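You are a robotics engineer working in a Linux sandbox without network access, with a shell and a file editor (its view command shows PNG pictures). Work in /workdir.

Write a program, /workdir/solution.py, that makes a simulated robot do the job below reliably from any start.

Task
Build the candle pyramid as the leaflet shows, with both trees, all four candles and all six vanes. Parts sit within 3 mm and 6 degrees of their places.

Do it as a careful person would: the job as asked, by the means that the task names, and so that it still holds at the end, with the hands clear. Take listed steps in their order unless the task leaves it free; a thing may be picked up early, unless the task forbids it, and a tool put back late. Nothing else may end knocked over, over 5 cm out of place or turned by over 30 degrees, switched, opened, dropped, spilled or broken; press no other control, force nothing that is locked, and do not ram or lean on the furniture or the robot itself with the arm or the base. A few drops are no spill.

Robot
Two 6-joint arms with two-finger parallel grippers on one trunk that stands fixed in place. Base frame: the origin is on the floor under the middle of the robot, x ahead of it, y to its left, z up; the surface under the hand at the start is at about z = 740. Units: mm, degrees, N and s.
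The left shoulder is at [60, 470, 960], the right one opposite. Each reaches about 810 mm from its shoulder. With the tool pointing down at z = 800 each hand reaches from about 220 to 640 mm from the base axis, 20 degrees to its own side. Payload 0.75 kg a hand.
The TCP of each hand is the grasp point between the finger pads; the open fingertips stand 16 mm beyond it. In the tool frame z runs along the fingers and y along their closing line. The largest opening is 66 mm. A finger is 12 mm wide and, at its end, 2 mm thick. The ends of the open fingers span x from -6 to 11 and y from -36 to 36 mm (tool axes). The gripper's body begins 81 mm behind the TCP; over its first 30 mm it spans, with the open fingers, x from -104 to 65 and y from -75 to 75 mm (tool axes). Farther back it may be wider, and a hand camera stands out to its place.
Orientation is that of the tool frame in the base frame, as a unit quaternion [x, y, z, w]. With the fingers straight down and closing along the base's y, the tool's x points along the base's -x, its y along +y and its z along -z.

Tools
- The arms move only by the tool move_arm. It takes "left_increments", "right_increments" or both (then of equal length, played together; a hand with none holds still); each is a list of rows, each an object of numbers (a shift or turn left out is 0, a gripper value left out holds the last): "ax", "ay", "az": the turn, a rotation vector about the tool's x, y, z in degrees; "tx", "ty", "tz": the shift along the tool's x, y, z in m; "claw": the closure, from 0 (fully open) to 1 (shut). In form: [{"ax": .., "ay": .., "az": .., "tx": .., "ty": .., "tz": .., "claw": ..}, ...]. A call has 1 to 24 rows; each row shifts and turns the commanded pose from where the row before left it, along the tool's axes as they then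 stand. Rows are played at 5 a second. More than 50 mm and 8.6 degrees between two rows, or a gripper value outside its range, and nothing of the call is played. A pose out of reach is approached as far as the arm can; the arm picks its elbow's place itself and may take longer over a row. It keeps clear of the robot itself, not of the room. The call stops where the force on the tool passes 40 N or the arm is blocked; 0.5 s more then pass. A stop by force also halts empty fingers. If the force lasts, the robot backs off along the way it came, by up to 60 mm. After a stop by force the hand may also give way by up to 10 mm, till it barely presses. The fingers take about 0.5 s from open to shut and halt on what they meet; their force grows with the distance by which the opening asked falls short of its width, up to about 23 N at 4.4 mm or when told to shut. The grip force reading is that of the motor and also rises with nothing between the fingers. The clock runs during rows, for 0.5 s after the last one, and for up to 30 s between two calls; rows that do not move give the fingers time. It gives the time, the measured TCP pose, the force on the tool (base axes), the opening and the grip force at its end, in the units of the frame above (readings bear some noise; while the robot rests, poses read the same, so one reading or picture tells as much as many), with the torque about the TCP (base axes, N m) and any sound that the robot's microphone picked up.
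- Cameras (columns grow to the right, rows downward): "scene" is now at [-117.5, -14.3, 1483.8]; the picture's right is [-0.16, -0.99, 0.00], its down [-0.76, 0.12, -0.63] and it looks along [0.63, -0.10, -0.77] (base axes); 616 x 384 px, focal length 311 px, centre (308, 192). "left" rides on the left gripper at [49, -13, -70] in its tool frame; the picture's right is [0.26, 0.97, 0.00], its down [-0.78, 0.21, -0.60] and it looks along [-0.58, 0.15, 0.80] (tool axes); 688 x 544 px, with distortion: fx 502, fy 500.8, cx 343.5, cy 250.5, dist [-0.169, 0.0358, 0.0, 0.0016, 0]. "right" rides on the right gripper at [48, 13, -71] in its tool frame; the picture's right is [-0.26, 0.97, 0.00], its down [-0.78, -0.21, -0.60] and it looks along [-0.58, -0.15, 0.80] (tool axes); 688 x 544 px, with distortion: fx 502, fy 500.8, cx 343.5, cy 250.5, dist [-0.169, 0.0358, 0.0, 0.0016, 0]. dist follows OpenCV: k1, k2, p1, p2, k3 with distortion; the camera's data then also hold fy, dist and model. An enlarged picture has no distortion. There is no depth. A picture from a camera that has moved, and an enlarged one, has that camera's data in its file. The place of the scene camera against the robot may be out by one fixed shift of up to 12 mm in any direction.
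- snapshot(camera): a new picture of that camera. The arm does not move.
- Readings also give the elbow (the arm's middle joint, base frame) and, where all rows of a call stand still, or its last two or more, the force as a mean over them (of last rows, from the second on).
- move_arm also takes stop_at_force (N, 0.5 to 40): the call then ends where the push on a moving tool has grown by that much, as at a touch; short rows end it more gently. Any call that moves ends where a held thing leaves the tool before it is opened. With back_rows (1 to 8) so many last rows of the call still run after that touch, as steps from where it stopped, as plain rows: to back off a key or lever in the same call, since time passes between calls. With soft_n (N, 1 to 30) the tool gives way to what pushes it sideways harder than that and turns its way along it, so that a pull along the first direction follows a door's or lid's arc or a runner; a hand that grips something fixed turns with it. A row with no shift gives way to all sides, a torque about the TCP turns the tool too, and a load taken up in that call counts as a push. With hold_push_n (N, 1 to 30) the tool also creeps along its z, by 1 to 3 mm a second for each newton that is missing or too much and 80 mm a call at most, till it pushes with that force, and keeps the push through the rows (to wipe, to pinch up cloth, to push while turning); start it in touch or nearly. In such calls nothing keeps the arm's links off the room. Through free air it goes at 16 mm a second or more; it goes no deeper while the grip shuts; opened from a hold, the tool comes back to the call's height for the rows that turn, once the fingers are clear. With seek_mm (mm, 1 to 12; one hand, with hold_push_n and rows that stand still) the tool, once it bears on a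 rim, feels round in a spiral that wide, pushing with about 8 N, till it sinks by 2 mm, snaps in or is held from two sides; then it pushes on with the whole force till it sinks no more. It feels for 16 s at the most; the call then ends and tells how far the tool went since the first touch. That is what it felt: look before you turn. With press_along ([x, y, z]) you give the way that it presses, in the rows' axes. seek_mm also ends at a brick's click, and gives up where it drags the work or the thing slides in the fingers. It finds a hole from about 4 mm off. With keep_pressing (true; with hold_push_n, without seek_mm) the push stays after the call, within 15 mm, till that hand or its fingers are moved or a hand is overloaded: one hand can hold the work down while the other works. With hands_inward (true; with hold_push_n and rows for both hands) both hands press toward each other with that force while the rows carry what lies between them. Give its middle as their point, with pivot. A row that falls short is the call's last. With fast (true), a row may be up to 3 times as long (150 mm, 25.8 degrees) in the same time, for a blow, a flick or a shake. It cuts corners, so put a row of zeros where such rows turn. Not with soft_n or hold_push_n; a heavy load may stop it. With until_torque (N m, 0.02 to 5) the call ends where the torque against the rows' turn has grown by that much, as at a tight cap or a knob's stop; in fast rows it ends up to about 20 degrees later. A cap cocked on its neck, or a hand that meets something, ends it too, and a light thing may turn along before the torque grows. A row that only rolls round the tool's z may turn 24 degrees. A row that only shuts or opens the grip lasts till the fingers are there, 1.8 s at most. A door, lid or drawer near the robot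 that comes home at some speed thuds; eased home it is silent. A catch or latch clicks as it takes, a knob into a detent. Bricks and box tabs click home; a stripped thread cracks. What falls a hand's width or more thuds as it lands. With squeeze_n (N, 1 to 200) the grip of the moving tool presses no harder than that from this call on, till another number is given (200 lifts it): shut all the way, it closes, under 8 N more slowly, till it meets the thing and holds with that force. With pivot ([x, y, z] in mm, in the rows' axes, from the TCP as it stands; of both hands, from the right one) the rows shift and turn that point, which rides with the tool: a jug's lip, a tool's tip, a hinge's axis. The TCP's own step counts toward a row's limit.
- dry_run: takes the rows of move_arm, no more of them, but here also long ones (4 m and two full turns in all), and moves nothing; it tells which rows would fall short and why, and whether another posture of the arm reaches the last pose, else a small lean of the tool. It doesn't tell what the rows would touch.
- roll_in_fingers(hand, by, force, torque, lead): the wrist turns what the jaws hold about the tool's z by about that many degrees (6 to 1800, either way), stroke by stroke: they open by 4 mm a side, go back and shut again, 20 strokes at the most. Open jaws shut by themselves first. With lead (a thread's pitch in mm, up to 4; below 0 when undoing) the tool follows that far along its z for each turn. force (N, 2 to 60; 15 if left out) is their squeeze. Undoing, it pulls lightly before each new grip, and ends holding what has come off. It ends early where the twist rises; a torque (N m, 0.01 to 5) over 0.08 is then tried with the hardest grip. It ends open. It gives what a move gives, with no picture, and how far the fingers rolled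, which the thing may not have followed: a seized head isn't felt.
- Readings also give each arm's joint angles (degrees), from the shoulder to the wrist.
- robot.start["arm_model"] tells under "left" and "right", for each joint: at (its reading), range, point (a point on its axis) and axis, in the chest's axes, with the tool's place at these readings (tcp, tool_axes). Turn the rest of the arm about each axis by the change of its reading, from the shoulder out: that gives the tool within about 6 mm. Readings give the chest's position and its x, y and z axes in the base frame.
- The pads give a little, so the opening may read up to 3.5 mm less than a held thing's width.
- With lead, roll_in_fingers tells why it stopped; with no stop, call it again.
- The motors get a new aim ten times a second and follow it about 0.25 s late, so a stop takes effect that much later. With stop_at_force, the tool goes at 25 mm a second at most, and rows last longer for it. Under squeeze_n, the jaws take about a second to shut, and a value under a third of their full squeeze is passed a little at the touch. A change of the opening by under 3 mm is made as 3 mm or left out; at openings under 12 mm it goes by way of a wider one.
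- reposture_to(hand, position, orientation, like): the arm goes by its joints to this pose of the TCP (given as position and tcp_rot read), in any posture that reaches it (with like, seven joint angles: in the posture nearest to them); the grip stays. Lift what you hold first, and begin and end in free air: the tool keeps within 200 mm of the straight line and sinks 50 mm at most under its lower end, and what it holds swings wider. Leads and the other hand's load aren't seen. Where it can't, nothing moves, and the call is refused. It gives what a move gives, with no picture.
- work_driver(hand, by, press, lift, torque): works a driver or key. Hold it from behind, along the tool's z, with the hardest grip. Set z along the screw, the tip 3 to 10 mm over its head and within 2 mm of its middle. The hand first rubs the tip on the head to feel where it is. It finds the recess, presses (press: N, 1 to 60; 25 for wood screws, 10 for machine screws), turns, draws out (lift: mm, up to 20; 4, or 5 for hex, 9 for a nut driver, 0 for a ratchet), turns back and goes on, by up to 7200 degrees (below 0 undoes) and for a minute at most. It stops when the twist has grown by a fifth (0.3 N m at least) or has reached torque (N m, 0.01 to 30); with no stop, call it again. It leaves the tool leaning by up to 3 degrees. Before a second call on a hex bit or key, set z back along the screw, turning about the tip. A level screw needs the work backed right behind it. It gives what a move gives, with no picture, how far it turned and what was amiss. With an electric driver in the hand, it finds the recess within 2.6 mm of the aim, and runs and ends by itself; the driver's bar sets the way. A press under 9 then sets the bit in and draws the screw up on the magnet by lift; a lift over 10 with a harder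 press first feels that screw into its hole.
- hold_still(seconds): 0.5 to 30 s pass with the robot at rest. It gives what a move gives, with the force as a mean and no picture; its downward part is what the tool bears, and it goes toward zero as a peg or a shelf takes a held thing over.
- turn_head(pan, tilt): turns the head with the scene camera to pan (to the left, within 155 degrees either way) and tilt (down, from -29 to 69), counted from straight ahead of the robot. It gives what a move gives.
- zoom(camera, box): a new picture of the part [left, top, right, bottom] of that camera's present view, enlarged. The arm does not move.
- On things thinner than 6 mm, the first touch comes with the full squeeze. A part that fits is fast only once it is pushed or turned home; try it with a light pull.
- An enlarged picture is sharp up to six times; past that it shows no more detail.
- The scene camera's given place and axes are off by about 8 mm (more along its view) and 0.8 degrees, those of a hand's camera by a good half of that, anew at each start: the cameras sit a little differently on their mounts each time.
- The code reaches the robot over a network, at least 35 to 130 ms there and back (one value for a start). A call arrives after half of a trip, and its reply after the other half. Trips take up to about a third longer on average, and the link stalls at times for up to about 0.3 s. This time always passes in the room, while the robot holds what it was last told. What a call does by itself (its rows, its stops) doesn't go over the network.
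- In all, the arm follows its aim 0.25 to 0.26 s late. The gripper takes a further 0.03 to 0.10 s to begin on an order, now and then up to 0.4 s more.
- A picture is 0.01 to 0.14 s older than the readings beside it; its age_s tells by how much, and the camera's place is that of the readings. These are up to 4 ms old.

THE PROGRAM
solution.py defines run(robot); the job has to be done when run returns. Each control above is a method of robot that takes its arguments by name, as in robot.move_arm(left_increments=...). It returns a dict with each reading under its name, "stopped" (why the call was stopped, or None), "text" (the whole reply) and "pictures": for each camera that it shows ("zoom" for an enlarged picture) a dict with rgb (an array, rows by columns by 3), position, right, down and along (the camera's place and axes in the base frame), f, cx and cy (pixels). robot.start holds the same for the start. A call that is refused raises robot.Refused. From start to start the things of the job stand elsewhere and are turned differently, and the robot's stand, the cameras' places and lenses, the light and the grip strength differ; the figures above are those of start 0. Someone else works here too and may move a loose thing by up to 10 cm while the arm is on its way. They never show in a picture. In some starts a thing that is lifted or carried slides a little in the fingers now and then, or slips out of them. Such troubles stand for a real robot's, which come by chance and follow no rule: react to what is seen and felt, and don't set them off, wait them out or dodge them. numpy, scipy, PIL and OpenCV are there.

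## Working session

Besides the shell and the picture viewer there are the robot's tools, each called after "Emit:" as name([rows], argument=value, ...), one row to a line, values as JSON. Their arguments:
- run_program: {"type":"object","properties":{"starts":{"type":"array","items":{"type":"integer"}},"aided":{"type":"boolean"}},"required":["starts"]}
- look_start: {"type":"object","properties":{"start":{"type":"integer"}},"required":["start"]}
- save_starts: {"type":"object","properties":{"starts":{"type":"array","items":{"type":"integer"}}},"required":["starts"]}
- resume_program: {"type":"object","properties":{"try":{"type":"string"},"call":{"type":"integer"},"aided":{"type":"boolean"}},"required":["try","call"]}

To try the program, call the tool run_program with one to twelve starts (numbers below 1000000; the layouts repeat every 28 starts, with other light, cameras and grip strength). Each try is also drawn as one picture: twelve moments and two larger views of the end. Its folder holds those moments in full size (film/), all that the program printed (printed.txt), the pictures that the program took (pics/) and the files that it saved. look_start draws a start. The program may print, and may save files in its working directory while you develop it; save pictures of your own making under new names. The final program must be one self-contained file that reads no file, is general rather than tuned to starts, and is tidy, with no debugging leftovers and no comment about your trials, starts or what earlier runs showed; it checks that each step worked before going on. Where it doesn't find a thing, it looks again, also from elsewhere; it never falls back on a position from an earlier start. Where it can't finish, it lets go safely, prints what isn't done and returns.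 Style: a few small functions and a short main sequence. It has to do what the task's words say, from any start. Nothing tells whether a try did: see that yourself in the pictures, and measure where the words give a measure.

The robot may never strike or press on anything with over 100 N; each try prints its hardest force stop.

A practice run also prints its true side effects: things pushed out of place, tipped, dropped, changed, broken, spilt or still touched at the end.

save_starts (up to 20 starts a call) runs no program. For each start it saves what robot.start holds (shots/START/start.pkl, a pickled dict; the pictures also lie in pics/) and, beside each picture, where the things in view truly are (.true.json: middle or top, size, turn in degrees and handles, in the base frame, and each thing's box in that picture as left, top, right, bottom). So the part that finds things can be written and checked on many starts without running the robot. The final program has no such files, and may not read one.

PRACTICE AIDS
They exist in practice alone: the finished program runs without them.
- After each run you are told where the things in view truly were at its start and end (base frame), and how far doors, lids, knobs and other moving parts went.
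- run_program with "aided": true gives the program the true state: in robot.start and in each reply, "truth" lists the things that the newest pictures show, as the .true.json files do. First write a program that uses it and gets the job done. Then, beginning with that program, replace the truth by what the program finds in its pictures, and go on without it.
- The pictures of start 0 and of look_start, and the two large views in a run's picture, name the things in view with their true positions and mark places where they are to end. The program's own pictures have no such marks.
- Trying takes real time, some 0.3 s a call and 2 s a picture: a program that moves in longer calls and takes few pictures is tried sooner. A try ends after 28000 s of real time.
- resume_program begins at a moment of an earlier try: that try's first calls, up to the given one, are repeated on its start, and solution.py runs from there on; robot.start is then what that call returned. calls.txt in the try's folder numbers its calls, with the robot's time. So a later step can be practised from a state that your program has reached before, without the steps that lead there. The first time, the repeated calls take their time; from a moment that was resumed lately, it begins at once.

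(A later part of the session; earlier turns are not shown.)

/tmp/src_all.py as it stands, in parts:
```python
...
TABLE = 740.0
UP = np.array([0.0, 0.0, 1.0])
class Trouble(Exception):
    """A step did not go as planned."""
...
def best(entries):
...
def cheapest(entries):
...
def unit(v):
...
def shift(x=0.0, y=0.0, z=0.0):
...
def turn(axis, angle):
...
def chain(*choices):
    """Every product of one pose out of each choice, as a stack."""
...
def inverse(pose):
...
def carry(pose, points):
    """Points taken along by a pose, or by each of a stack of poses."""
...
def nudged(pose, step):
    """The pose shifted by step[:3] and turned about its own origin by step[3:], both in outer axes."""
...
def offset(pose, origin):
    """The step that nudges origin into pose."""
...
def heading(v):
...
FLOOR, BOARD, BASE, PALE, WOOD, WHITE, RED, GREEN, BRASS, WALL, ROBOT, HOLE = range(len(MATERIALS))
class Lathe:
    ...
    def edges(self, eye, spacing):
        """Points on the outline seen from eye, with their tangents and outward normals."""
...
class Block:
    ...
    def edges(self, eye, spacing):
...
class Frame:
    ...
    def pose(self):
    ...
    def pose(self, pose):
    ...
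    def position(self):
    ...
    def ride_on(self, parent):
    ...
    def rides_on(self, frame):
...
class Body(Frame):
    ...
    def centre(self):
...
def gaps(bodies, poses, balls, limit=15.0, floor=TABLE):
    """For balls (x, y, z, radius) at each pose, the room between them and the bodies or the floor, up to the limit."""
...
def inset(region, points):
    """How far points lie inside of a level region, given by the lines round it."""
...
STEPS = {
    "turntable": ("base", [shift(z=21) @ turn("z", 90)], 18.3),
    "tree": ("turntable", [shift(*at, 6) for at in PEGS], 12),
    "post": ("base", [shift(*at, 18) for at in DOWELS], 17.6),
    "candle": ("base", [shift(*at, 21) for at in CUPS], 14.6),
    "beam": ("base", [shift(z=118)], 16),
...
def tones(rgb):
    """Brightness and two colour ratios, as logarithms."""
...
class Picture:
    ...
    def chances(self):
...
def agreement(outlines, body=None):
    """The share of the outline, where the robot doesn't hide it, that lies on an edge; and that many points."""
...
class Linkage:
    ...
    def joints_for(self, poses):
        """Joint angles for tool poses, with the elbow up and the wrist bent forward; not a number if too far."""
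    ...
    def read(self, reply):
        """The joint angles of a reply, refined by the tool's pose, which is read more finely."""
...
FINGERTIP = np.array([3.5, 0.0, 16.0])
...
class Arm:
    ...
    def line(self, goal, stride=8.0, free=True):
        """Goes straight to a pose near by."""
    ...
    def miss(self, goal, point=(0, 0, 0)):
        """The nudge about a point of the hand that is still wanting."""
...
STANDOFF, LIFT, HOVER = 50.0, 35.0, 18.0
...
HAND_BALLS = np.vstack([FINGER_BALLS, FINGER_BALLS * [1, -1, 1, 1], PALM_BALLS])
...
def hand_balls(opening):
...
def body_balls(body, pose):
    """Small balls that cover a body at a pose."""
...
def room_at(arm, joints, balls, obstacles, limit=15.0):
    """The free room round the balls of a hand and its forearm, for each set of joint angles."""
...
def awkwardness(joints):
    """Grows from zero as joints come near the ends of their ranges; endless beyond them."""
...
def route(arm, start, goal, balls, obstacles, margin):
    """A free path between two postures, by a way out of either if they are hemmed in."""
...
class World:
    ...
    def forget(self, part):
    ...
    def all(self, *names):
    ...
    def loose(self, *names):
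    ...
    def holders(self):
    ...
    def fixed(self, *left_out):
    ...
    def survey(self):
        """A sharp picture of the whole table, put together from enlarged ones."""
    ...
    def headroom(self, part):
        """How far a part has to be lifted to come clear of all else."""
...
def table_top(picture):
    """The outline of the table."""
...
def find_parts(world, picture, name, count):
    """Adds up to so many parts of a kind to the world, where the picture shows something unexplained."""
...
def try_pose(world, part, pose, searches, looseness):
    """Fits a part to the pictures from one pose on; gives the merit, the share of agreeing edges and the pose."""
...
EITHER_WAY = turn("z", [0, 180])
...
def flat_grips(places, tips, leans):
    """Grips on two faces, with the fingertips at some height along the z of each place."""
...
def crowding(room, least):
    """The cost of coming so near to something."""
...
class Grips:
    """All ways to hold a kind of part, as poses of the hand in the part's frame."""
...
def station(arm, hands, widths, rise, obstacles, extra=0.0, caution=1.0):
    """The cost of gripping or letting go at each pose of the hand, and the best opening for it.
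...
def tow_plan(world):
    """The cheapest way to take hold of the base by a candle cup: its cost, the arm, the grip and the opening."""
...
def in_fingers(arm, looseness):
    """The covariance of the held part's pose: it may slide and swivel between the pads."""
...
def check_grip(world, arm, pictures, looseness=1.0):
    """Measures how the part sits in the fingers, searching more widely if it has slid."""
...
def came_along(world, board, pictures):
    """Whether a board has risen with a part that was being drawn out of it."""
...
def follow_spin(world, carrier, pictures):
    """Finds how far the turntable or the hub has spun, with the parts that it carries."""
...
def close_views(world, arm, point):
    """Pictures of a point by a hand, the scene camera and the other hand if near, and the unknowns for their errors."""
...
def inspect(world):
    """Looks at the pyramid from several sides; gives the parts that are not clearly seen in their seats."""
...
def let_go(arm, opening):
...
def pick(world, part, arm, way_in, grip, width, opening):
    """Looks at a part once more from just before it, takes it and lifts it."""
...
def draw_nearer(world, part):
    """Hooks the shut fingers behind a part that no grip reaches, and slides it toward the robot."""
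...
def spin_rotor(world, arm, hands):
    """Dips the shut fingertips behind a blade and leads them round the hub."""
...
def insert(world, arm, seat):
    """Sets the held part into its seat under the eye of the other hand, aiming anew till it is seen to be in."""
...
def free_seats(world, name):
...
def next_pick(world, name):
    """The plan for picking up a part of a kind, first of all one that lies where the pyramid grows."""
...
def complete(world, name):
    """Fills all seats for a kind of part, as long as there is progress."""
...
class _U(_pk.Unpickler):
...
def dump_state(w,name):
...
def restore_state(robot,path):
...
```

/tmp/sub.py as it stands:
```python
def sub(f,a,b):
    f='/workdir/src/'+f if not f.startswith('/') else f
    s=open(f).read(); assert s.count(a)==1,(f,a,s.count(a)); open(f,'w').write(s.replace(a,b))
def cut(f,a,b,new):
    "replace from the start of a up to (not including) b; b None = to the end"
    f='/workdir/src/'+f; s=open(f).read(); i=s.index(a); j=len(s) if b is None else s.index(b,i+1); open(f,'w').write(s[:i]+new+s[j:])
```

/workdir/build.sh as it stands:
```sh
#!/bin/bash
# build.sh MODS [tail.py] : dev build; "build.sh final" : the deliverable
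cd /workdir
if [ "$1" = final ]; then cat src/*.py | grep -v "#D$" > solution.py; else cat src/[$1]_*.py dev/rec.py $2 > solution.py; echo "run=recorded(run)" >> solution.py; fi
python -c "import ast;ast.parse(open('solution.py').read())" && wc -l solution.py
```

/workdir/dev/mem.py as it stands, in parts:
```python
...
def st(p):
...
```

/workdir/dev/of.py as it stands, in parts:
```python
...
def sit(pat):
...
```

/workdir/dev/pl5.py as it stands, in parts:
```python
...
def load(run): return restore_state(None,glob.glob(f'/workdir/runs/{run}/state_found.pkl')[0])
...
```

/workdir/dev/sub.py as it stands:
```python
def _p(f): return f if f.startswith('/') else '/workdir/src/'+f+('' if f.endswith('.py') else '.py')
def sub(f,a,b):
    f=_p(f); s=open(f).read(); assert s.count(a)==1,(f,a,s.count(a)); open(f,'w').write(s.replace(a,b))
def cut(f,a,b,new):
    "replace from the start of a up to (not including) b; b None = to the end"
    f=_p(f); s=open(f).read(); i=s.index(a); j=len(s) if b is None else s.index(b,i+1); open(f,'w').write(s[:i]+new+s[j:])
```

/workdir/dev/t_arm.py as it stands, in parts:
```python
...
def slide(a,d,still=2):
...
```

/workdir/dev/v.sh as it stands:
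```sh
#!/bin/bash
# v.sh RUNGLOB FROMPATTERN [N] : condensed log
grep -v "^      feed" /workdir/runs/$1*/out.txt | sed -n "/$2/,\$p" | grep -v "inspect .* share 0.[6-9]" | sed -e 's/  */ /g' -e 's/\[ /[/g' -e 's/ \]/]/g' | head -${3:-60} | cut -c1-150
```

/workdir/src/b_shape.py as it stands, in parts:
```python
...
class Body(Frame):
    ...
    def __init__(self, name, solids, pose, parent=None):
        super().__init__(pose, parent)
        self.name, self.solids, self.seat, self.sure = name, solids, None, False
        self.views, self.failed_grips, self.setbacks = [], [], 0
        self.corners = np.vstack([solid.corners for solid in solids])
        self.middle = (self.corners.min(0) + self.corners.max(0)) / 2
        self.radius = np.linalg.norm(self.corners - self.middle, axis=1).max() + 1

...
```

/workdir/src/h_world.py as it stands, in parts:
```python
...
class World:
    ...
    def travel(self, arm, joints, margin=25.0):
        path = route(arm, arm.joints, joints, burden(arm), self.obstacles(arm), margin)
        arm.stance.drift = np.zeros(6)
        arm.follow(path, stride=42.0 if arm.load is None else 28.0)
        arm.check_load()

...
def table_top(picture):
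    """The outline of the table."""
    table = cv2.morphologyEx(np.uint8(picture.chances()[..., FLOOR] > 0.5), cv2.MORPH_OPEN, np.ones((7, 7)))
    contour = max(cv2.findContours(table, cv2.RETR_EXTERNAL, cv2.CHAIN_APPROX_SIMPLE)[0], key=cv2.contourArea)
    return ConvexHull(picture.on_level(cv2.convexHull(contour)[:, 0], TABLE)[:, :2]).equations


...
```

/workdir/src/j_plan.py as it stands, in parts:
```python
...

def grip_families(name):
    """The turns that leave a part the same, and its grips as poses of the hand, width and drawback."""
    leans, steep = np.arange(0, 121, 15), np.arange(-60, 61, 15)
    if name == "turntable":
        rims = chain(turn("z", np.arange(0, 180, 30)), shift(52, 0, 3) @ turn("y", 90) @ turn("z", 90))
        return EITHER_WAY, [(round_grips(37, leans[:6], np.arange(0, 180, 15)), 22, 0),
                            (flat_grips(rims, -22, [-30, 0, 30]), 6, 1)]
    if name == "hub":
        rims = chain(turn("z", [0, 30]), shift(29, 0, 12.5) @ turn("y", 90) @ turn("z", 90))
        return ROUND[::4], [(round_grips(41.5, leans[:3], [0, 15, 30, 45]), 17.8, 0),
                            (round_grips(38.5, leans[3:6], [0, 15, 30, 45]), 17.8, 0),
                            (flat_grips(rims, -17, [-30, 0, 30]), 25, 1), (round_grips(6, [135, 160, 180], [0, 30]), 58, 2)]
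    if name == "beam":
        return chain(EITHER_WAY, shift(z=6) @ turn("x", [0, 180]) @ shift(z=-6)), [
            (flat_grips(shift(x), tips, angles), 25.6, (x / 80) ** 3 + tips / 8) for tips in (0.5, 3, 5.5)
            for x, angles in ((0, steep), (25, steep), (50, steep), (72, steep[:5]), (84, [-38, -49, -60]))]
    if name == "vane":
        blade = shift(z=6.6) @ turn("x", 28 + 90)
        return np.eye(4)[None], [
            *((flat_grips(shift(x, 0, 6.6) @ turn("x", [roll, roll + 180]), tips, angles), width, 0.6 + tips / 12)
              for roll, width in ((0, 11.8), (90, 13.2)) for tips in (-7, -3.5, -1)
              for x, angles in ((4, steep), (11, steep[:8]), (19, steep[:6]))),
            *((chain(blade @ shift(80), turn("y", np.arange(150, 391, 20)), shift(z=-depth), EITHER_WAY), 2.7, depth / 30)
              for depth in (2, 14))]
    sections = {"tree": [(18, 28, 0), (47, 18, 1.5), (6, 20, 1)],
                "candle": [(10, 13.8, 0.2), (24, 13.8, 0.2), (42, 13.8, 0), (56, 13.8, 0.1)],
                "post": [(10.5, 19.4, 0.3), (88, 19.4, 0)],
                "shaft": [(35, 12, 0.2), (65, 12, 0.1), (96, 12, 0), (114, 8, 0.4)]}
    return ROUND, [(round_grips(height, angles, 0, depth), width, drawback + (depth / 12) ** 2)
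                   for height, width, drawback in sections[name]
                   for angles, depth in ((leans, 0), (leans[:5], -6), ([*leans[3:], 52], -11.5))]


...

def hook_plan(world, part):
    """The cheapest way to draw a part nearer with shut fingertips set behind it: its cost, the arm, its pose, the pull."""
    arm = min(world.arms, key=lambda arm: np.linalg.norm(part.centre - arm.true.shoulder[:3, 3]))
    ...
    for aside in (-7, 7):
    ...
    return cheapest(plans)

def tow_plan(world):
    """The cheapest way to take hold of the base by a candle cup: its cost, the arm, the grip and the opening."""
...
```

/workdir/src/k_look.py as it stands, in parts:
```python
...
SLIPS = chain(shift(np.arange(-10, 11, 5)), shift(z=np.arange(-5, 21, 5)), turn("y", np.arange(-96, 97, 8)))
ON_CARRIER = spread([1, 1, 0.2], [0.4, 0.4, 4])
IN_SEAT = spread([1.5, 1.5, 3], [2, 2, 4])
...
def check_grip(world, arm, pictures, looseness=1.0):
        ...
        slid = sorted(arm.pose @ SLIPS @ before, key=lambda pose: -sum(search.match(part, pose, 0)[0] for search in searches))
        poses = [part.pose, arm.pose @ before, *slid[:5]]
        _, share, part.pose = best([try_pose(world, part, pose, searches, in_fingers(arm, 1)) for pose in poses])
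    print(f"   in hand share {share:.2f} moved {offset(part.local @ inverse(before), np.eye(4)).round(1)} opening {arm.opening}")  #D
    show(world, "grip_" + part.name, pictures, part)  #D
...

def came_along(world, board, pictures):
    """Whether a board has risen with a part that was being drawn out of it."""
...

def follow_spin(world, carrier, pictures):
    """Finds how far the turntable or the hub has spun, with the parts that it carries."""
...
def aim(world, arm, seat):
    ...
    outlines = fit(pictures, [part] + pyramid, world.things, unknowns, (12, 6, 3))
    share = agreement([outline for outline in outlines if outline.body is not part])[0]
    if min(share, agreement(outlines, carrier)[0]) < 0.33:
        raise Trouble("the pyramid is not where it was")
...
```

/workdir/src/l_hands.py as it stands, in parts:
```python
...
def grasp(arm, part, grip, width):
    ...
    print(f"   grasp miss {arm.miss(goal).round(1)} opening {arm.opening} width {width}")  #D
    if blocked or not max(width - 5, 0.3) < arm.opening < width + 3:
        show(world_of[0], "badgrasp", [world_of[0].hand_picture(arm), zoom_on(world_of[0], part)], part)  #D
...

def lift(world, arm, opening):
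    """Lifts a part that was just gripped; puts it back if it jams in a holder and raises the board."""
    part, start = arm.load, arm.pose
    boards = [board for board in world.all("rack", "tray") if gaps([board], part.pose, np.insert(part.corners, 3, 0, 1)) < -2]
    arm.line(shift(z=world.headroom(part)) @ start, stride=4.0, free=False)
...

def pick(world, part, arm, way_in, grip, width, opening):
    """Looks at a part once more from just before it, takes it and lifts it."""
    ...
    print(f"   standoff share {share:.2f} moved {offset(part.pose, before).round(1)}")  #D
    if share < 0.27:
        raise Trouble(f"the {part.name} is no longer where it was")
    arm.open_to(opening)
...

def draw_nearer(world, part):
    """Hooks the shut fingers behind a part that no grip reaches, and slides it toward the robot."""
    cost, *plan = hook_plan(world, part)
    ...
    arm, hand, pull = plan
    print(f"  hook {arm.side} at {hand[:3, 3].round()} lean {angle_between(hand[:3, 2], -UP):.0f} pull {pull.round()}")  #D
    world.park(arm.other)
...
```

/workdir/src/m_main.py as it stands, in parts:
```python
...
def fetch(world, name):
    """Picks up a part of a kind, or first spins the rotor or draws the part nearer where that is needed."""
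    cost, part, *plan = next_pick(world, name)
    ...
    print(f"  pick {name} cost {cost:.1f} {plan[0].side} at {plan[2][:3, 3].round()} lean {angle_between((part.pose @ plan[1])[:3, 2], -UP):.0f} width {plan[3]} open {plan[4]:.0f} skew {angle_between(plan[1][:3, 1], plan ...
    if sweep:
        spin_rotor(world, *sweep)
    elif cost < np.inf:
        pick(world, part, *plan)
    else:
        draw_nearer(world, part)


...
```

View /workdir/pics/a.png

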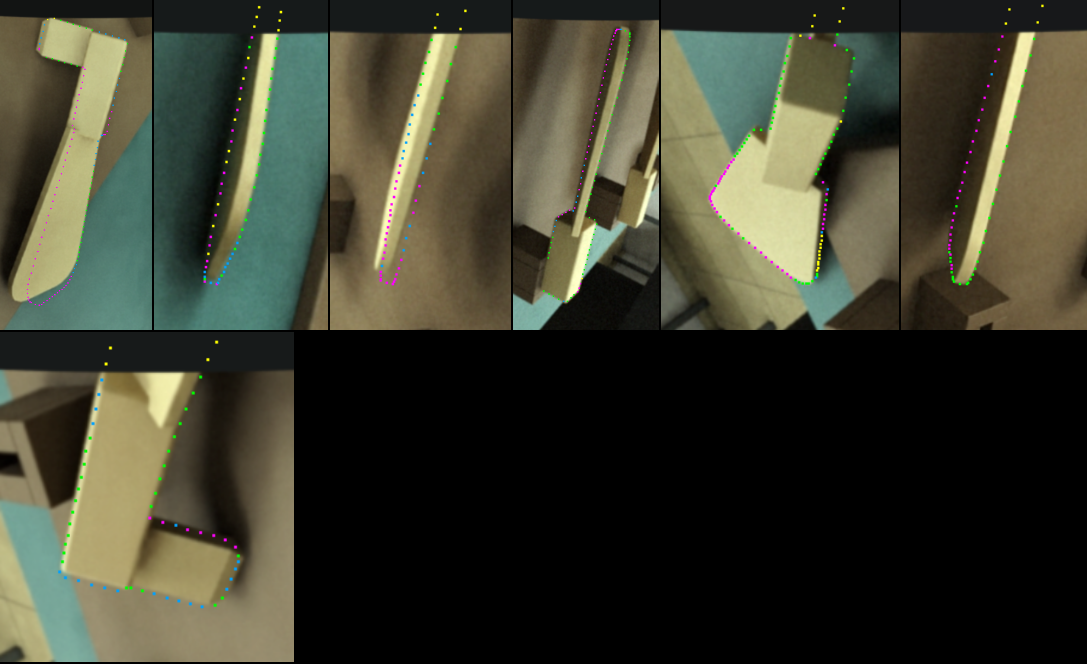

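```bash
cd /workdir/dev; cat > e8.py <<'E'
from sub import *
# more vane grips
cut('j_plan','''        blade = shift(z=6.6) @ turn("x", 28 + 90)''','''    sections = {''','''        blade, tenon = shift(z=6.6) @ turn("x", 28 + 90), chain(shift(z=[-9, -13]), turn("x", np.arange(60, 301, 20)))
        return np.eye(4)[None], [
            *(shank_grips(x, roll, tips, angles, 0.6) for roll in (0, 90) for tips in (-7, -3.5, -1)
              for x, angles in ((4, steep), (11, steep[:8]), (19, steep[:6]))),
            *(shank_grips(x, roll, -6, steep, 3.0) for roll in (22, 45, 68, 112, 135, 158) for x in (4, 22)),
            (flat_grips(tenon @ turn("z", 90), -3, [0]), 14, 2.0),
            *((chain(blade @ shift(80), turn("y", np.arange(150, 391, 20)), shift(z=-depth), EITHER_WAY), 2.7, depth / 30)
              for depth in (2, 14))]
''')
sub('j_plan','''def grip_families(name):''','''def shank_grips(x, roll, tips, leans, drawback):
    """A family of grips across the shank of a vane, by its faces or, rolled between them, by its edges."""
    width = np.abs(turn("x", roll)[1, 1:3]) @ [11.8, 13.2]
    return flat_grips(shift(x, 0, 6.6) @ turn("x", [roll, roll + 180]), tips, leans), width, drawback + tips / 12


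def grip_families(name):''')
# general push
cut('j_plan','def hook_plan(world, part):','def tow_plan(world):','''def pulls(world, arm, part):
    """Ways to slide a part, the best first: each with the cost of taking the part where it then lies, and the shift."""
    grips, shoulder, found = Grips(part.name), arm.true.shoulder[:3, 3], []
    for bearing, length in itertools.product(heading(shoulder - part.centre) + np.arange(0, 360, 30), (25, 40, 55)):
        pull = carry(turn("z", bearing), (length, 0, 0))
        rooms = gaps(world.fixed(part), shift(*np.outer(pull, np.linspace(0, 1, 9))), body_balls(part, shift(z=2) @ part.pose))
        hands = shift(*0.8 * pull) @ part.pose @ grips.turned
        taking = station(arm, hands.reshape(-1, 4, 4), np.resize(grips.widths, hands.size // 16), LIFT, world.fixed(part))[0]
        reach = abs(np.linalg.norm((part.centre + pull - shoulder)[:2]) - 430) / 20
        if inset(world.top, part.centre + pull) > part.radius / 2:
            found.append((min(taking.min(), 6) + reach + 2 * max(min(rooms[0], 0) - rooms.min() - 1, 0), pull))
    return sorted(found, key=lambda entry: entry[0])


def hook_for(world, arm, part, pull):
    """The cheapest way to set shut fingertips behind a part and pull them along: its cost and the hand's pose."""
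    span, back = np.arange(-part.radius - 30, part.radius + 35, 5), -unit(pull)
    tips = chain(shift(*part.centre[:2], TABLE) @ turn("z", heading(back)), shift(*np.meshgrid(span, span, np.arange(3, 28, 3))))
    tips = tips[gaps([part], tips, np.zeros((1, 4))) > 2.5]
    for aside in (-7, 7):
        tips = tips[gaps([part], tips, np.array([(-x, aside, 5, 0) for x in range(10, 36, 5)])) < 0]
    track = np.outer(np.arange(0, np.linalg.norm(pull) + 15, 5), [-1, 0, 0, 0])
    bearings = heading(part.centre - arm.true.shoulder[:3, 3]) - heading(back) + np.arange(-40, 41, 20)
    hands = chain(tips[gaps(world.fixed(part), tips, track) > 1.5], turn("z", bearings),
                  turn("y", 180 - np.array([15, 28, 40, 50])), EITHER_WAY @ shift(*-FINGERTIP))
    hands = hands[np.abs(gaps([part], hands, hand_balls(0)[HAND_BALLS[:, 2] > -15], 5, -np.inf) - 2) < 1.5]
    joints = arm.true.joints_for(shift(*np.array([LIFT * UP, 0 * UP, pull / 2, pull, pull + LIFT * UP]).T)[:, None] @ hands)
    place = carry(hands, FINGERTIP) - part.centre
    cost = awkwardness(joints).max(0) + (place @ (back + 4 * UP) + np.abs(place @ np.cross(back, UP))) / 30
    some = np.argsort(cost)[:min(1500, np.isfinite(cost).sum())]
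    cost = cost[some] + crowding(room_at(arm, joints[:, some], hand_balls(0), world.fixed(part)).min(0), 0.8)
    return cheapest(zip(cost, hands[some]))


def hook_plan(world, part):
    """The cheapest way to slide a part to where it can be taken: its cost, the arm, its pose and the pull."""
    arm, plans = min(world.arms, key=lambda arm: np.linalg.norm(part.centre - arm.true.shoulder[:3, 3])), []
    for cost, pull in pulls(world, arm, part):
        effort, *hand = hook_for(world, arm, part, pull) if len(plans) < 4 else [np.inf]
        plans += [(cost + effort, arm, *hand, pull)] if effort < np.inf else []
    return cheapest(plans)


''')
sub('l_hands','''def draw_nearer(world, part):
    """Hooks the shut fingers behind a part that no grip reaches, and slides it toward the robot."""''','''def slide(world, part):
    """Hooks the shut fingers behind a part that no grip reaches, and draws it to a better place."""''')
sub('m_main','draw_nearer(world, part)','slide(world, part)')
sub('m_main','or draws the part nearer where','or slides the part where')
# jam
cut('l_hands','def lift(world, arm, opening):','def pick(world','''def work_loose(arm, goal):
    """Lifts the held part to a pose, and rocks it if it binds in a holder and drags that up; gives whether it came free."""
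    foot = shift(*arm.load.local[:3, 3])
    for k in range(12):
        rock = turn("z", 137.5 * k) @ turn("x", np.sqrt(k)) @ turn("z", -137.5 * k + min(k, 2) * (-1) ** k)
        arm.line(nudged(goal @ foot, offset(rock, np.eye(4))) @ inverse(foot), stride=3.0, free=False)
        print(f"   loose {k} lag {arm.miss(goal @ foot @ inverse(foot), foot[:3, 3]).round(1)} F {arm.force}")  #D
        if arm.miss(goal, foot[:3, 3])[2] < 3.2:
            return True
    return False


def lift(world, arm, opening):
    """Lifts a part that was just gripped; puts it back if it jams in a holder."""
    part, start = arm.load, arm.pose
    held = gaps(world.all("rack", "tray"), part.pose, np.insert(part.corners, 3, 0, 1)) < -4
    if held and not all(work_loose(arm, shift(z=height) @ start) for height in (13, 26)):
        arm.line(start, stride=3.0, free=False)
        part.failed_grips.append(inverse(part.local))
        part.ride_on(None)
        let_go(arm, opening)
        raise Trouble(f"the {part.name} jams in its holder")
    arm.line(shift(z=world.headroom(part)) @ arm.pose if not held else shift(z=LIFT + 5) @ start, stride=4.0, free=False)
    check_grip(world, arm, close_views(world, arm, part.centre)[0])


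''')
sub('l_hands','''    arm.line(shift(z=world.headroom(part)) @ arm.pose if not held else shift(z=LIFT + 5) @ start, stride=4.0, free=False)''','''    arm.line(clear, stride=4.0, free=False)''')
sub('l_hands','''    part, start = arm.load, arm.pose
    held =''','''    part, start, clear = arm.load, arm.pose, shift(z=world.headroom(arm.load)) @ arm.pose
    held =''')
cut('k_look','def came_along(','def follow_spin(','')
sub('l_hands','    if share < 0.27:\n','    if share < (0.27 if len(part.failed_grips) > 1 else 0.6):\n')
sub('l_hands','max(width - 5, 0.3)','max(width - 8, 0.3)')
# false alarms
sub('k_look','''        poses = [part.pose, arm.pose @ before, *slid[:5]]
        _, share, part.pose = best([try_pose(world, part, pose, searches, in_fingers(arm, 1)) for pose in poses])
''','''        poses = [part.pose, arm.pose @ before, *slid[:5], *(arm.pose @ before @ ROLLS if part.name == "vane" else ())]
        tried = [try_pose(world, part, pose, searches, in_fingers(arm, 1)) for pose in poses]
        _, share, part.pose = best(tried[:2] + [entry for entry in tried if entry[1] > 0.5])
''')
sub('k_look','ON_CARRIER = ','ROLLS = shift(z=6.6) @ turn("x", [-45, -33, -22, -11, 11, 22, 33, 45]) @ shift(z=-6.6)\nON_CARRIER = ')
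sub('k_look','''    share = agreement([outline for outline in outlines if outline.body is not part])[0]
    if min(share, agreement(outlines, carrier)[0]) < 0.33:''','''    share = min(agreement([outline for outline in outlines if outline.body.rides_on(body)])[0] for body in (pyramid[0], carrier))
    if share < 0.33:''')
sub('h_world','''    table = cv2.morphologyEx(np.uint8(picture.chances()[..., FLOOR] > 0.5), cv2.MORPH_OPEN, np.ones((7, 7)))
    contour = max(cv2.findContours(table, cv2.RETR_EXTERNAL, cv2.CHAIN_APPROX_SIMPLE)[0], key=cv2.contourArea)
''','''    table = np.uint8((picture.chances()[..., FLOOR] > 0.5) & (tones(picture.rgb)[..., 0] > 3.95))
    contours = cv2.findContours(cv2.morphologyEx(table, cv2.MORPH_OPEN, np.ones((7, 7))), cv2.RETR_EXTERNAL, cv2.CHAIN_APPROX_SIMPLE)
    contour = max(contours[0], key=cv2.contourArea)
''')
sub('h_world','''        path = route(arm, arm.joints, joints, burden''','''        if not np.isfinite(joints).all():
            raise Trouble(f"the {arm.side} arm cannot reach there")
        path = route(arm, arm.joints, joints, burden''')
E
python e8.py; cat > tt1.py <<'E'
from mem import *
from scipy.spatial import HalfspaceIntersection as H
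def ext(eq):
    v=H(eq,np.array([500.,0])).intersections; return np.r_[v.min(0),v.max(0)].round().astype(int).tolist(), round(ConvexHull(v).volume/1e3)
for d in sorted(glob.glob('/workdir/runs/03[467]*')):
    f=sorted(glob.glob(d+'/ov/*stock.pkl'))
    if not f: continue
    w,p,_=of._U(open(f[0],'rb')).load(); a,b=ext(w.top),ext(table_top(p[0]))
    if abs(a[1]-b[1])>8: print(d[-12:],a,b)
print(a,b)
for n in (1205,1228,1251):
    w,pics,part=sit(f'037_start112/ov/{n}_grip'); w0=sit(f'037_start112/ov/{dict([(1205,1197),(1228,1211),(1251,1234)])[n]}_grip'); part.local=w0[2].local
    if n==1205: pass
    try: check_grip(w,w.holders()[0],pics)
    except Trouble as t: print(t)
E
python tt1.py
```

```text
/034_start94 ([251, -598, 952, 686], 897) ([249, -600, 970, 699], 925)
/034_start95 ([227, -626, 901, 643], 848) ([214, -646, 927, 657], 903)
/034_start96 ([251, -683, 963, 606], 905) ([253, -698, 971, 601], 927)
/034_start98 ([203, -711, 933, 611], 947) ([214, -702, 921, 599], 915)
/034_start99 ([206, -627, 942, 684], 930) ([215, -607, 920, 693], 911)
036_start102 ([295, -727, 982, 533], 862) ([295, -748, 1016, 550], 926)
036_start105 ([208, -660, 921, 638], 895) ([217, -656, 917, 642], 905)
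036_start106 ([317, -762, 1051, 548], 943) ([306, -753, 1027, 549], 934)
036_start107 ([360, -742, 1094, 572], 949) ([352, -713, 1077, 589], 933)
036_start110 ([250, -611, 964, 679], 910) ([250, -606, 965, 693], 925)
037_start100 ([192, -754, 908, 545], 890) ([194, -764, 924, 543], 914)
037_start101 ([293, -631, 988, 638], 872) ([301, -646, 1025, 652], 927)
037_start104 ([213, -655, 912, 627], 860) ([217, -657, 922, 644], 903)
037_start111 ([208, -589, 930, 728], 933) ([214, -596, 926, 706], 913)
037_start113 ([259, -704, 969, 580], 900) ([246, -699, 974, 603], 926)
037_start115 ([220, -725, 963, 594], 923) ([224, -710, 930, 592], 908)
([349, -708, 1077, 590], 926) ([353, -702, 1072, 596], 929)
   in hand share 0.57 moved [ 0.6  0.1 -0.2  1.   0.4  1.1] opening 11.3
   in hand share 0.52 moved [-1.2  0.3 -3.1  0.8 -0.4  1.2] opening 11.3
   in hand share 0.54 moved [-1.6 -0.  -3.1  1.2 -0.3  1.1] opening 11.2
```

```bash
cd /workdir/dev; cat > tt2.py <<'E'
from mem import *
w,p,_=sit('037_start103/ov/1290_stock'); p=p[0]
for top in (w.top,table_top(p)):
    print(inset(top,np.array([[230,-578,760],[250,-578,760],[270,-578,760],[290,-578,760.]])).round())
    w.top=top
    for v in w.loose('vane'):
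        if v.centre[1]<0: w.forget(v)
    find_parts(w,p,'vane',1)
    w.forget(w.things[-1])
E
python tt2.py; cat > tt3.py <<'E'
from mem import *
for s in sys.argv[1:]:
    w=sit(s)[0] if '/ov/' in s else st(s)
    for p in w.loose('vane'):
        if p.centre[0]<240 and p.centre[1]<0: w.forget(p)
    t=time.time(); r=next_pick(w,'vane'); p=r[1]; print(s,'pick',round(r[0],1),r[2].side,r[4][:3,3].round(),round(r[5],1),'t',round(time.time()-t)); t=time.time()
    if r[0]>12:
        print('  pulls',[(round(c,1),q[:2].round().tolist()) for c,q in pulls(w,w.arms[0],p)[:5]],round(time.time()-t))
        h=hook_plan(w,p); print('  hook',h[0],h[1:] and (carry(h[2],FINGERTIP).round(),h[3].round(),p.position.round(),p.centre.round()),round(time.time()-t))
E
python tt3.py 037_start127/state_vane5.pkl 037_start135/state_vane5.pkl 037_start135/ov/1355_stock 037_start103/state_vane4.pkl 037_start103/ov/1290_stock 037_start115/ov/1018_loc 037_start101/state_vane5.pkl 2>&1 | sed 's/np.float64//g; s/array//g'
```

```text
[-14.   6.  26.  46.]
   found vane area 1436 at [ 230. -578.  760.] tilt 63
[-30. -10.  10.  30.]
   found vane area 743 at [578. 488. 766.] tilt 79
037_start127/state_vane5.pkl pick 11.3 left [ 7. -6. 13.] 17.7 t 7
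037_start135/state_vane5.pkl pick inf left [ 6.  0. 10.] 11.8 t 0
  pulls [((18.1), [10.0, 54.0]), ((18.3), [8.0, 39.0]), ((18.3), [16.0, 19.0]), ((18.3), [26.0, 30.0]), ((18.6), [24.0, 8.0])] 4
  hook 21.417347701165433 (([730., 287., 752.]), ([16., 19.,  0.]), ([744., 291., 753.]), ([770., 332., 749.])) 8
037_start135/ov/1355_stock pick inf left [ 6.  0. 10.] 11.8 t 1
  pulls [((7.7), [-38.0, -40.0]), ((8.1), [-27.0, -29.0]), ((8.3), [-17.0, -18.0]), ((9.1), [-6.0, -24.0]), ((9.1), [-38.0, -12.0])] 4
  hook 8.24497797291615 (([660., 355., 755.]), ([-38., -40.,   0.]), ([599., 327., 753.]), ([647., 333., 758.])) 9
037_start103/state_vane4.pkl pick inf left [ 6.  0. 10.] 11.8 t 2
  pulls [((7.1), [-55.0, 2.0]), ((7.2), [-47.0, 29.0]), ((7.4), [-34.0, 21.0]), ((7.7), [-40.0, 2.0]), ((8.6), [-21.0, 13.0])] 8
  hook 9.057358043533103 (([620., 125., 743.]), ([-47.,  29.,   0.]), ([632., 141., 757.]), ([583., 142., 753.])) 16
037_start103/ov/1290_stock pick 9.2 left [  0.  11. -20.] 14.0 t 3
037_start115/ov/1018_loc pick 6.3 left [ 22. -14.   7.] 13.2 t 3
037_start101/state_vane5.pkl pick 16.5 left [20. -9. 10.] 16.7 t 1
  pulls [((15.6), [-23.0, 9.0]), ((16.6), [-24.0, 32.0]), ((16.7), [-34.0, 43.0]), ((17.3), [-15.0, 20.0]), ((17.4), [-5.0, 40.0])] 8
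  hook 17.696049666141107 (([668., 205., 755.]), ([-5., 40.,  0.]), ([707., 176., 753.]), ([681., 217., 759.])) 17
```

```bash
cd /workdir/dev; cat t_seq.py cfg.txt; cat > e9.py <<'E'
from sub import *
sub('j_plan','''        reach = abs(np.linalg.norm((part.centre + pull - shoulder)[:2]) - 430) / 20
''','''        reach = ((np.linalg.norm((part.centre + pull - shoulder)[:2]) - 430) / 70) ** 2
''')
sub('j_plan','reach + 2 * max(min(rooms[0], 0) - rooms.min() - 1, 0)','reach + max(min(rooms[0], 0) - rooms.min() - 1, 0) / 2')
sub('l_hands','arm.miss(goal @ foot @ inverse(foot), foot[:3, 3])','arm.miss(goal, foot[:3, 3])')
E
python e9.py; python tt3.py 037_start135/state_vane5.pkl 037_start135/ov/1230_loc 037_start135/ov/1247_loc 037_start135/ov/1355_stock 2>&1 | sed 's/np.float64//g; s/array//g'; grep "STATE" ../runs/037_start{124,127,135,103,112}/out.txt | grep "vane[145]" | cut -c13- | tr '\n' ';'; ls -d ../runs/*start18 ../runs/*start23 ../runs/*start107
```

```text
import os, glob
def run(robot):
    cfg=eval(open('/workdir/dev/cfg.txt').read())
    w=restore_state(robot,glob.glob(f"/workdir/runs/{cfg['state'][0]}*/state_{cfg['state'][1]}.pkl")[0])
    for t in w.things: t.__dict__.setdefault('failed_grips',[]); t.__dict__.setdefault('setbacks',0)
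    for a in w.arms: assert np.abs(a.nominal.read(robot.start)-a.stance.joints).max()<.6,'STATE MISMATCH'
    try:
        for name in STEPS:
            if free_seats(w,name): take_stock(w); complete(w,name)
            if name==cfg.get('until'): return
        print(inspect(w))
    finally: dump_state(w,'last')
dict(until='none',state=('029','beam1'))
037_start135/state_vane5.pkl pick inf left [ 6.  0. 10.] 11.8 t 9
  pulls [((17.4), [-54.0, 10.0]), ((18.3), [-42.0, 36.0]), ((20.0), [-30.0, 26.0]), ((21.0), [-52.0, -18.0]), ((21.0), [10.0, 54.0])] 5
  hook 20.36261392641783 (([765., 308., 758.]), ([-54.,  10.,   0.]), ([744., 291., 753.]), ([770., 332., 749.])) 10
037_start135/ov/1230_loc pick inf left [ 6.  0. 10.] 11.8 t 0
  pulls [((8.5), [-54.0, 10.0]), ((9.1), [-42.0, 36.0]), ((9.2), [-52.0, -18.0]), ((9.8), [-39.0, 7.0]), ((10.3), [-30.0, 26.0])] 7
  hook 9.271013704020481 (([712., 305., 755.]), ([-54.,  10.,   0.]), ([696., 303., 754.]), ([724., 344., 759.])) 16
037_start135/ov/1247_loc pick 25.5 left [26. -9. 10.] 16.7 t 1
  pulls [((7.9), [-26.0, -30.0]), ((7.9), [-38.0, -13.0]), ((8.0), [-16.0, -19.0]), ((9.0), [-5.0, -25.0]), ((9.0), [-7.0, -39.0])] 7
  hook 9.034859251571485 (([652., 347., 755.]), ([ -5., -25.,   0.]), ([648., 314., 753.]), ([678., 352., 759.])) 15
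037_start135/ov/1355_stock pick inf left [ 6.  0. 10.] 11.8 t 1
  pulls [((4.2), [-53.0, -16.0]), ((4.7), [-38.0, -12.0]), ((4.7), [-38.0, -40.0]), ((5.2), [-27.0, -29.0]), ((5.5), [-17.0, -18.0])] 6
  hook 5.301781003451525 (([660., 355., 755.]), ([-38., -40.,   0.]), ([599., 327., 753.]), ([647., 333., 758.])) 15
start124/out.txt:STATE vane1 call 780;start124/out.txt:STATE vane4 call 1084;start124/out.txt:STATE vane5 call 1150;start127/out.txt:STATE vane1 call 821;start127/out.txt:STATE vane4 call 970;start127/out.txt:STATE vane5 call 1054;start135/out.txt:STATE vane1 call 914;start135/out.txt:STATE vane4 call 1104;start135/out.txt:STATE vane5 call 1208;start103/out.txt:STATE vane1 call 859;start103/out.txt:STATE vane4 call 1097;start112/out.txt:STATE vane1 call 909;start112/out.txt:STATE vane4 call 1109;start112/out.txt:STATE vane5 call 1557;../runs/008_start18
../runs/027_start18
../runs/027_start23
../runs/035_start18
../runs/036_start107
```

```bash
cd /workdir/dev; cat > t_seq.py <<'E'
import os, glob
def run(robot):
    cfg=eval(open('/workdir/dev/cfg.txt').read())
    for a,b in cfg['states']:
        w=restore_state(robot,glob.glob(f"/workdir/runs/{a}*/state_{b}.pkl")[0])
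        if all(np.abs(x.nominal.read(robot.start)-x.stance.joints).max()<.6 for x in w.arms): break
    else: raise KeyError('STATE MISMATCH')
    for t in w.things:
        for k,v in dict(failed_grips=[],setbacks=0,slides=0).items(): t.__dict__.setdefault(k,v)
    w.top=table_top(w.survey()) if cfg.get('top') else w.top
    try:
        for name in STEPS:
            if free_seats(w,name): complete(w,name)
            if name==cfg.get('until'): return
        print('doubtful',len(inspect(w)))
    finally: dump_state(w,'last')
E
sed -i "s/t.__dict__.setdefault('setbacks',0)/t.__dict__.setdefault('setbacks',0); t.__dict__.setdefault('slides',0)/" mem.py
cat > e10.py <<'E'
from sub import *
sub('b_shape','self.views, self.failed_grips, self.setbacks = [], [], 0','self.views, self.failed_grips, self.setbacks, self.slides = [], [], 0, 0')
cut('l_hands','def slide(world, part):','    print(f"  hook','''def slide(world, part, arm, hand, pull):
    """Hooks the shut fingers behind a part that no grip suits, and draws it to a better place."""
    part.slides += 1
''')
sub('m_main','''    if sweep:
        spin_rotor(world, *sweep)
    elif cost < np.inf:
        pick(world, part, *plan)
    else:
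        slide(world, part)
''','''    hook = hook_plan(world, part)[1:] if cost > 17 + 4 * part.slides and not sweep else ()
    if sweep:
        spin_rotor(world, *sweep)
    elif hook:
        slide(world, part, *hook)
    elif cost < np.inf:
        pick(world, part, *plan)
    else:
        raise Trouble(f"no hand can take the {name} where it lies")
''')
E
python e10.py; echo "dict(until='none',states=[('037_start124','vane1'),('037_start127','vane5'),('037_start135','vane5'),('037_start103','vane4'),('037_start112','vane4')])" > cfg.txt; cd ..; ./build.sh a-m dev/t_seq.py
```

```text
2649 solution.py
```

Emit:
resume_program(try="037_start124", call=780)

```text
start 124: the program ran to its end; ended at 1987 s after 367 calls; force stops 0; side effects: none; picture: runs/038_start124/film.png
truly, at the start (base frame, mm): pyramid base middle [493.0, -51.0, 760.0], turned -173.0 degrees; slim candle middle [348.0, -255.0, 783.0], turned -90.0 degrees; slim candle middle [348.0, -321.0, 783.0], turned -90.0 degrees; slim candle middle [348.0, -387.0, 783.0], turned -90.0 degrees; slim candle middle [348.0, -453.0, 783.0], turned -90.0 degrees; turntable middle [513.0, -287.0, 771.0], turned -90.0 degrees; little fir tree middle [685.0, -255.0, 772.0], turned 128.0 degrees; little fir tree middle [440.0, -475.0, 780.0], turned -93.0 degrees; turned post middle [518.0, -380.0, 806.0], turned -90.0 degrees; turned post middle [518.0, -428.0, 806.0], turned -90.0 degrees; cross beam middle [671.0, -431.0, 752.0], turned -163.0 degrees; centre shaft middle [518.0, -476.0, 810.0], turned -90.0 degrees; fan hub middle [333.0, -573.0, 765.0], turned 129.0 degrees; fan vane middle [399.0, 354.0, 753.0], turned 60.0 degrees; fan vane middle [510.0, 436.0,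 752.0], turned 77.0 degrees; fan vane middle [398.0, 161.0, 768.0], turned 1.0 degrees
truly, at the end (base frame, mm): pyramid base middle [493.0, -50.0, 760.0], turned -173.0 degrees; slim candle middle [573.0, -112.0, 796.0], turned 7.0 degrees; slim candle middle [432.0, -129.0, 796.0], turned 96.0 degrees; slim candle middle [415.0, 11.0, 796.0], turned -19.0 degrees; slim candle middle [555.0, 29.0, 796.0], turned -157.0 degrees; turntable middle [494.0, -51.0, 784.0], turned 8.0 degrees; little fir tree middle [489.0, -17.0, 800.0], turned -166.0 degrees; little fir tree middle [498.0, -84.0, 800.0], turned 41.0 degrees; turned post middle [419.0, -60.0, 816.0], turned 8.0 degrees; turned post middle [568.0, -41.0, 816.0], turned -158.0 degrees; cross beam middle [494.0, -51.0, 864.0], turned -173.0 degrees; centre shaft middle [494.0, -51.0, 848.0], turned 114.0 degrees; fan hub middle [495.0, -51.0, 914.0], turned 83.0 degrees; fan vane middle [550.0, -91.0, 910.0], turned -35.0 degrees; fan vane middle [441.0, -10.0, 912.0], turned 142.0 degrees; fan vane middle [432.0, -77.0, 912.0], turned -158.0 degrees
STATE last call 1147
calls 368 cpu 193 MB 274
```

Emit:
resume_program(try="037_start127", call=1054)

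```text
start 127: the program ran to its end; ended at 1982 s after 98 calls; force stops 0; side effects: none; picture: runs/039_start127/film.png
truly, at the start (base frame, mm): pyramid base middle [428.0, 80.0, 760.0], turned 175.0 degrees; slim candle middle [298.0, -155.0, 783.0], turned -90.0 degrees; slim candle middle [298.0, -221.0, 783.0], turned -90.0 degrees; slim candle middle [298.0, -287.0, 783.0], turned -90.0 degrees; slim candle middle [298.0, -353.0, 783.0], turned -90.0 degrees; turntable middle [540.0, -149.0, 771.0], turned -84.0 degrees; little fir tree middle [392.0, -440.0, 772.0], turned 86.0 degrees; little fir tree middle [279.0, -92.0, 772.0], turned 24.0 degrees; turned post middle [468.0, -280.0, 806.0], turned -90.0 degrees; turned post middle [468.0, -328.0, 806.0], turned -90.0 degrees; cross beam middle [604.0, -276.0, 753.0], turned 5.0 degrees; centre shaft middle [468.0, -376.0, 810.0], turned -90.0 degrees; fan hub middle [421.0, -131.0, 773.0], turned 171.0 degrees; fan vane middle [293.0, 567.0, 752.0], turned -85.0 degrees; fan vane middle [381.0, 398.0, 760.0], turned 167.0 degrees; fan vane middle [469.0, 583.0, 752.0], turned 26.0 degrees
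truly, at the end (base frame, mm): pyramid base middle [429.0, 81.0, 760.0], turned 175.0 degrees; slim candle middle [353.0, 16.0, 796.0], turned -50.0 degrees; slim candle middle [493.0, 4.0, 796.0], turned 176.0 degrees; slim candle middle [364.0, 157.0, 796.0], turned 41.0 degrees; slim candle middle [505.0, 145.0, 796.0], turned -170.0 degrees; turntable middle [429.0, 80.0, 784.0], turned 177.0 degrees; little fir tree middle [431.0, 114.0, 800.0], turned 84.0 degrees; little fir tree middle [427.0, 46.0, 800.0], turned 43.0 degrees; turned post middle [354.0, 87.0, 816.0], turned 42.0 degrees; turned post middle [504.0, 74.0, 816.0], turned -94.0 degrees; cross beam middle [429.0, 80.0, 864.0], turned -5.0 degrees; centre shaft middle [429.0, 80.0, 848.0], turned 88.0 degrees; fan hub middle [430.0, 79.0, 914.0], turned 176.0 degrees; fan vane middle [497.0, 74.0, 911.0], turned -4.0 degrees; fan vane middle [459.0, 18.0, 910.0], turned -64.0 degrees; fan vane middle [363.0, 84.0, 911.0], turned 176.0 degrees
STATE last call 1152
calls 99 cpu 67 MB 238
```

```bash
cd /workdir; grep "loose\|pick \|Setback\|STATE\|doubtful" runs/038_start124/out.txt | sed 's/  */ /g' | cut -c1-120; echo; dev/v.sh 039_start127 "try 1" 24 | grep -v "aim all\|before rel"
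```

```text
 pick vane cost 3.3 left at [13. 0. 18.] lean 43 width 11.8 open 28 skew 0
 loose 0 lag [ 0.8 -0.3 1.4 -0.1 -0.3 0.3] F [10.1 -8.3 -9.5]
 loose 0 lag [ 1.3 -1.3 1.9 -0.4 -0.5 0.1] F [ 3.2 -2.1 -7.8]
STATE vane2 call 825
 pick vane cost 3.4 left at [25. 7. 14.] lean 46 width 17.67766952966369 open 34 skew 0
 loose 0 lag [ 0.1 -0.3 3.4 -0.1 -0.4 -0.1] F [10. -2. -9.4]
 loose 1 lag [ 0.1 -0.3 0.9 0.4 -0.8 1.2] F [-9.4 1.7 4. ]
 loose 0 lag [ 0.8 -0. 1.4 -0.1 -0.3 0.2] F [ 9.8 -2.4 -6.5]
STATE vane3 call 872
 pick vane cost 4.4 left at [26. -7. 13.] lean 12 width 17.67766952966369 open 34 skew 0
STATE vane4 call 916
 pick vane cost 9.5 left at [ 9. -9. 7.] lean 48 width 13.2 open 29 skew 0
STATE vane5 call 1023
 pick vane cost 9.4 left at [ 22. -16. 7.] lean 24 width 13.2 open 29 skew 0
STATE vane6 call 1134
doubtful 1
STATE last call 1147

vane try 1 call 1054 cpu 2
 spin option 42 for left: effort 0.0 by left, cost 11.9 against 11.3
 spin option 95 for right: effort 0.0 by left, cost 11.7 against 11.3
 pick vane cost 11.3 left at [7. -6. 13.] lean 15 width 17.67766952966369 open 26 skew 0
 standoff share 0.95 moved [-0. 0. -0. -0.2 -0. -0.]
 grasp miss [-0.9 -0.2 -1.1 0.1 0.2 0.1] opening 16.8 width 17.67766952966369
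 in hand share 0.85 moved [-0.2 -0.3 -0.7 -2.1 0.5 -0.5] opening 16.8
 pass cost 7.7 direct inf (array([80., -2., 6.]), array([360., -160., 940.]))
 in hand share 0.80 moved [-0.5 -0.2 0.1 -0.8 0.7 -0.3] opening 16.8
 meeting share 0.90 drift [-0. 0.5 0.4 0. 0. -0.]
 grasp miss [0.4 -0.2 0.7 -0.2 0.2 -0.2] opening 1.9 width 2.7
 in hand share 0.81 moved [0.6 0.1 0.6 -0.4 -0.1 -0.2] opening 1.9
 pass cost 3.9 direct inf (array([16., -0., 20.]), array([420., -160., 870.]))
 in hand share 0.70 moved [-0.8 -0.1 0.6 0.3 0.7 0.6] opening 1.9
 meeting share 0.85 drift [-1.2 0.7 0.6 0. 0. -0.]
 grasp miss [-0.5 0.5 0.9 0. 0.3 -0.] opening 10.8 width 11.8
 in hand share 0.86 moved [0.2 0.1 -0. 0.7 0.1 0.1] opening 10.8
 place cost 1.2 left open 28
 in hand share 0.75 moved [0.6 -0.3 -0.3 -0.9 -1. 0.1] opening 10.8
 attempt 0 short -1.3
 in hand share 0.93 moved [-0.1 0. 0.1 -0.1 -0.6 -0.1] opening 10.8
```

Emit:
resume_program(try="037_start135", call=1208)

```text
start 135: the program ran to its end; ended at 2389 s after 141 calls; force stops 0; side effects: none; picture: runs/040_start135/film.png
truly, at the start (base frame, mm): pyramid base middle [570.0, -57.0, 760.0], turned 85.0 degrees; slim candle middle [446.0, -282.0, 783.0], turned -96.0 degrees; slim candle middle [439.0, -347.0, 783.0], turned -96.0 degrees; slim candle middle [433.0, -413.0, 783.0], turned -96.0 degrees; slim candle middle [426.0, -479.0, 783.0], turned -96.0 degrees; turntable middle [597.0, -282.0, 771.0], turned 3.0 degrees; little fir tree middle [532.0, -444.0, 780.0], turned 161.0 degrees; little fir tree middle [774.0, -249.0, 772.0], turned -54.0 degrees; turned post middle [603.0, -423.0, 806.0], turned -96.0 degrees; turned post middle [598.0, -471.0, 806.0], turned -96.0 degrees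; cross beam middle [730.0, -506.0, 746.0], turned -96.0 degrees; centre shaft middle [593.0, -519.0, 810.0], turned -96.0 degrees; fan hub middle [452.0, -546.0, 770.0], turned 100.0 degrees; fan vane middle [392.0, 227.0, 752.0], turned -99.0 degrees; fan vane middle [526.0, 195.0, 760.0], turned -127.0 degrees; fan vane middle [525.0, 449.0, 755.0], turned 83.0 degrees
truly, at the end (base frame, mm): pyramid base middle [540.0, -66.0, 760.0], turned 84.0 degrees; slim candle middle [462.0, -128.0, 796.0], turned 128.0 degrees; slim candle middle [602.0, -144.0, 796.0], turned -141.0 degrees; slim candle middle [477.0, 12.0, 796.0], turned -140.0 degrees; slim candle middle [618.0, -3.0, 796.0], turned -112.0 degrees; turntable middle [540.0, -66.0, 784.0], turned 78.0 degrees; little fir tree middle [507.0, -59.0, 800.0], turned -152.0 degrees; little fir tree middle [574.0, -73.0, 800.0], turned -9.0 degrees; turned post middle [532.0, -140.0, 816.0], turned 84.0 degrees; turned post middle [548.0, 9.0, 816.0], turned -140.0 degrees; cross beam middle [540.0, -66.0, 864.0], turned -96.0 degrees; centre shaft middle [540.0, -66.0, 848.0], turned -56.0 degrees; fan hub middle [541.0, -67.0, 914.0], turned 151.0 degrees; fan vane middle [483.0, -102.0, 911.0], turned -149.0 degrees; fan vane middle [599.0, -33.0, 911.0], turned 31.0 degrees; fan vane middle [542.0, 0.0, 912.0], turned 89.0 degrees
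STATE last call 1349
calls 142 cpu 75 MB 389
```

Emit:
resume_program(try="037_start103", call=1097)

```text
start 103: the program ran to its end; ended at 2626 s after 313 calls; force stops 0; side effects: none; picture: runs/041_start103/film.png
truly, at the start (base frame, mm): pyramid base middle [519.0, -8.0, 760.0], turned 2.0 degrees; slim candle middle [360.0, -189.0, 783.0], turned -92.0 degrees; slim candle middle [358.0, -255.0, 783.0], turned -92.0 degrees; slim candle middle [357.0, -321.0, 783.0], turned -92.0 degrees; slim candle middle [355.0, -387.0, 783.0], turned -92.0 degrees; turntable middle [524.0, -225.0, 771.0], turned -92.0 degrees; little fir tree middle [301.0, -337.0, 772.0], turned 122.0 degrees; little fir tree middle [403.0, -484.0, 772.0], turned 152.0 degrees; turned post middle [527.0, -318.0, 806.0], turned -92.0 degrees; turned post middle [525.0, -366.0, 806.0], turned -92.0 degrees; cross beam middle [673.0, -304.0, 757.0], turned -55.0 degrees; centre shaft middle [524.0, -414.0, 810.0], turned -92.0 degrees; fan hub middle [586.0, -435.0, 773.0], turned 174.0 degrees; fan vane middle [294.0, 484.0, 758.0], turned 47.0 degrees; fan vane middle [590.0, 495.0, 752.0], turned -10.0 degrees; fan vane middle [382.0, 277.0, 760.0], turned 169.0 degrees
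truly, at the end (base frame, mm): pyramid base middle [520.0, -7.0, 760.0], turned 2.0 degrees; slim candle middle [452.0, -80.0, 796.0], turned -12.0 degrees; slim candle middle [593.0, -76.0, 796.0], turned -47.0 degrees; slim candle middle [447.0, 61.0, 796.0], turned -28.0 degrees; slim candle middle [588.0, 65.0, 796.0], turned 76.0 degrees; turntable middle [520.0, -7.0, 784.0], turned 3.0 degrees; little fir tree middle [519.0, 27.0, 800.0], turned -74.0 degrees; little fir tree middle [522.0, -41.0, 800.0], turned 121.0 degrees; turned post middle [445.0, -10.0, 816.0], turned 1.0 degrees; turned post middle [595.0, -5.0, 816.0], turned 16.0 degrees; cross beam middle [521.0, -8.0, 864.0], turned -178.0 degrees; centre shaft middle [521.0, -7.0, 848.0], turned 104.0 degrees; fan hub middle [522.0, -7.0, 914.0], turned -176.0 degrees; fan vane middle [552.0, 53.0, 910.0], turned 63.0 degrees; fan vane middle [455.0, -13.0, 912.0], turned -175.0 degrees; fan vane middle [589.0, -2.0, 910.0], turned 5.0 degrees
STATE last call 1410
calls 314 cpu 233 MB 239
```

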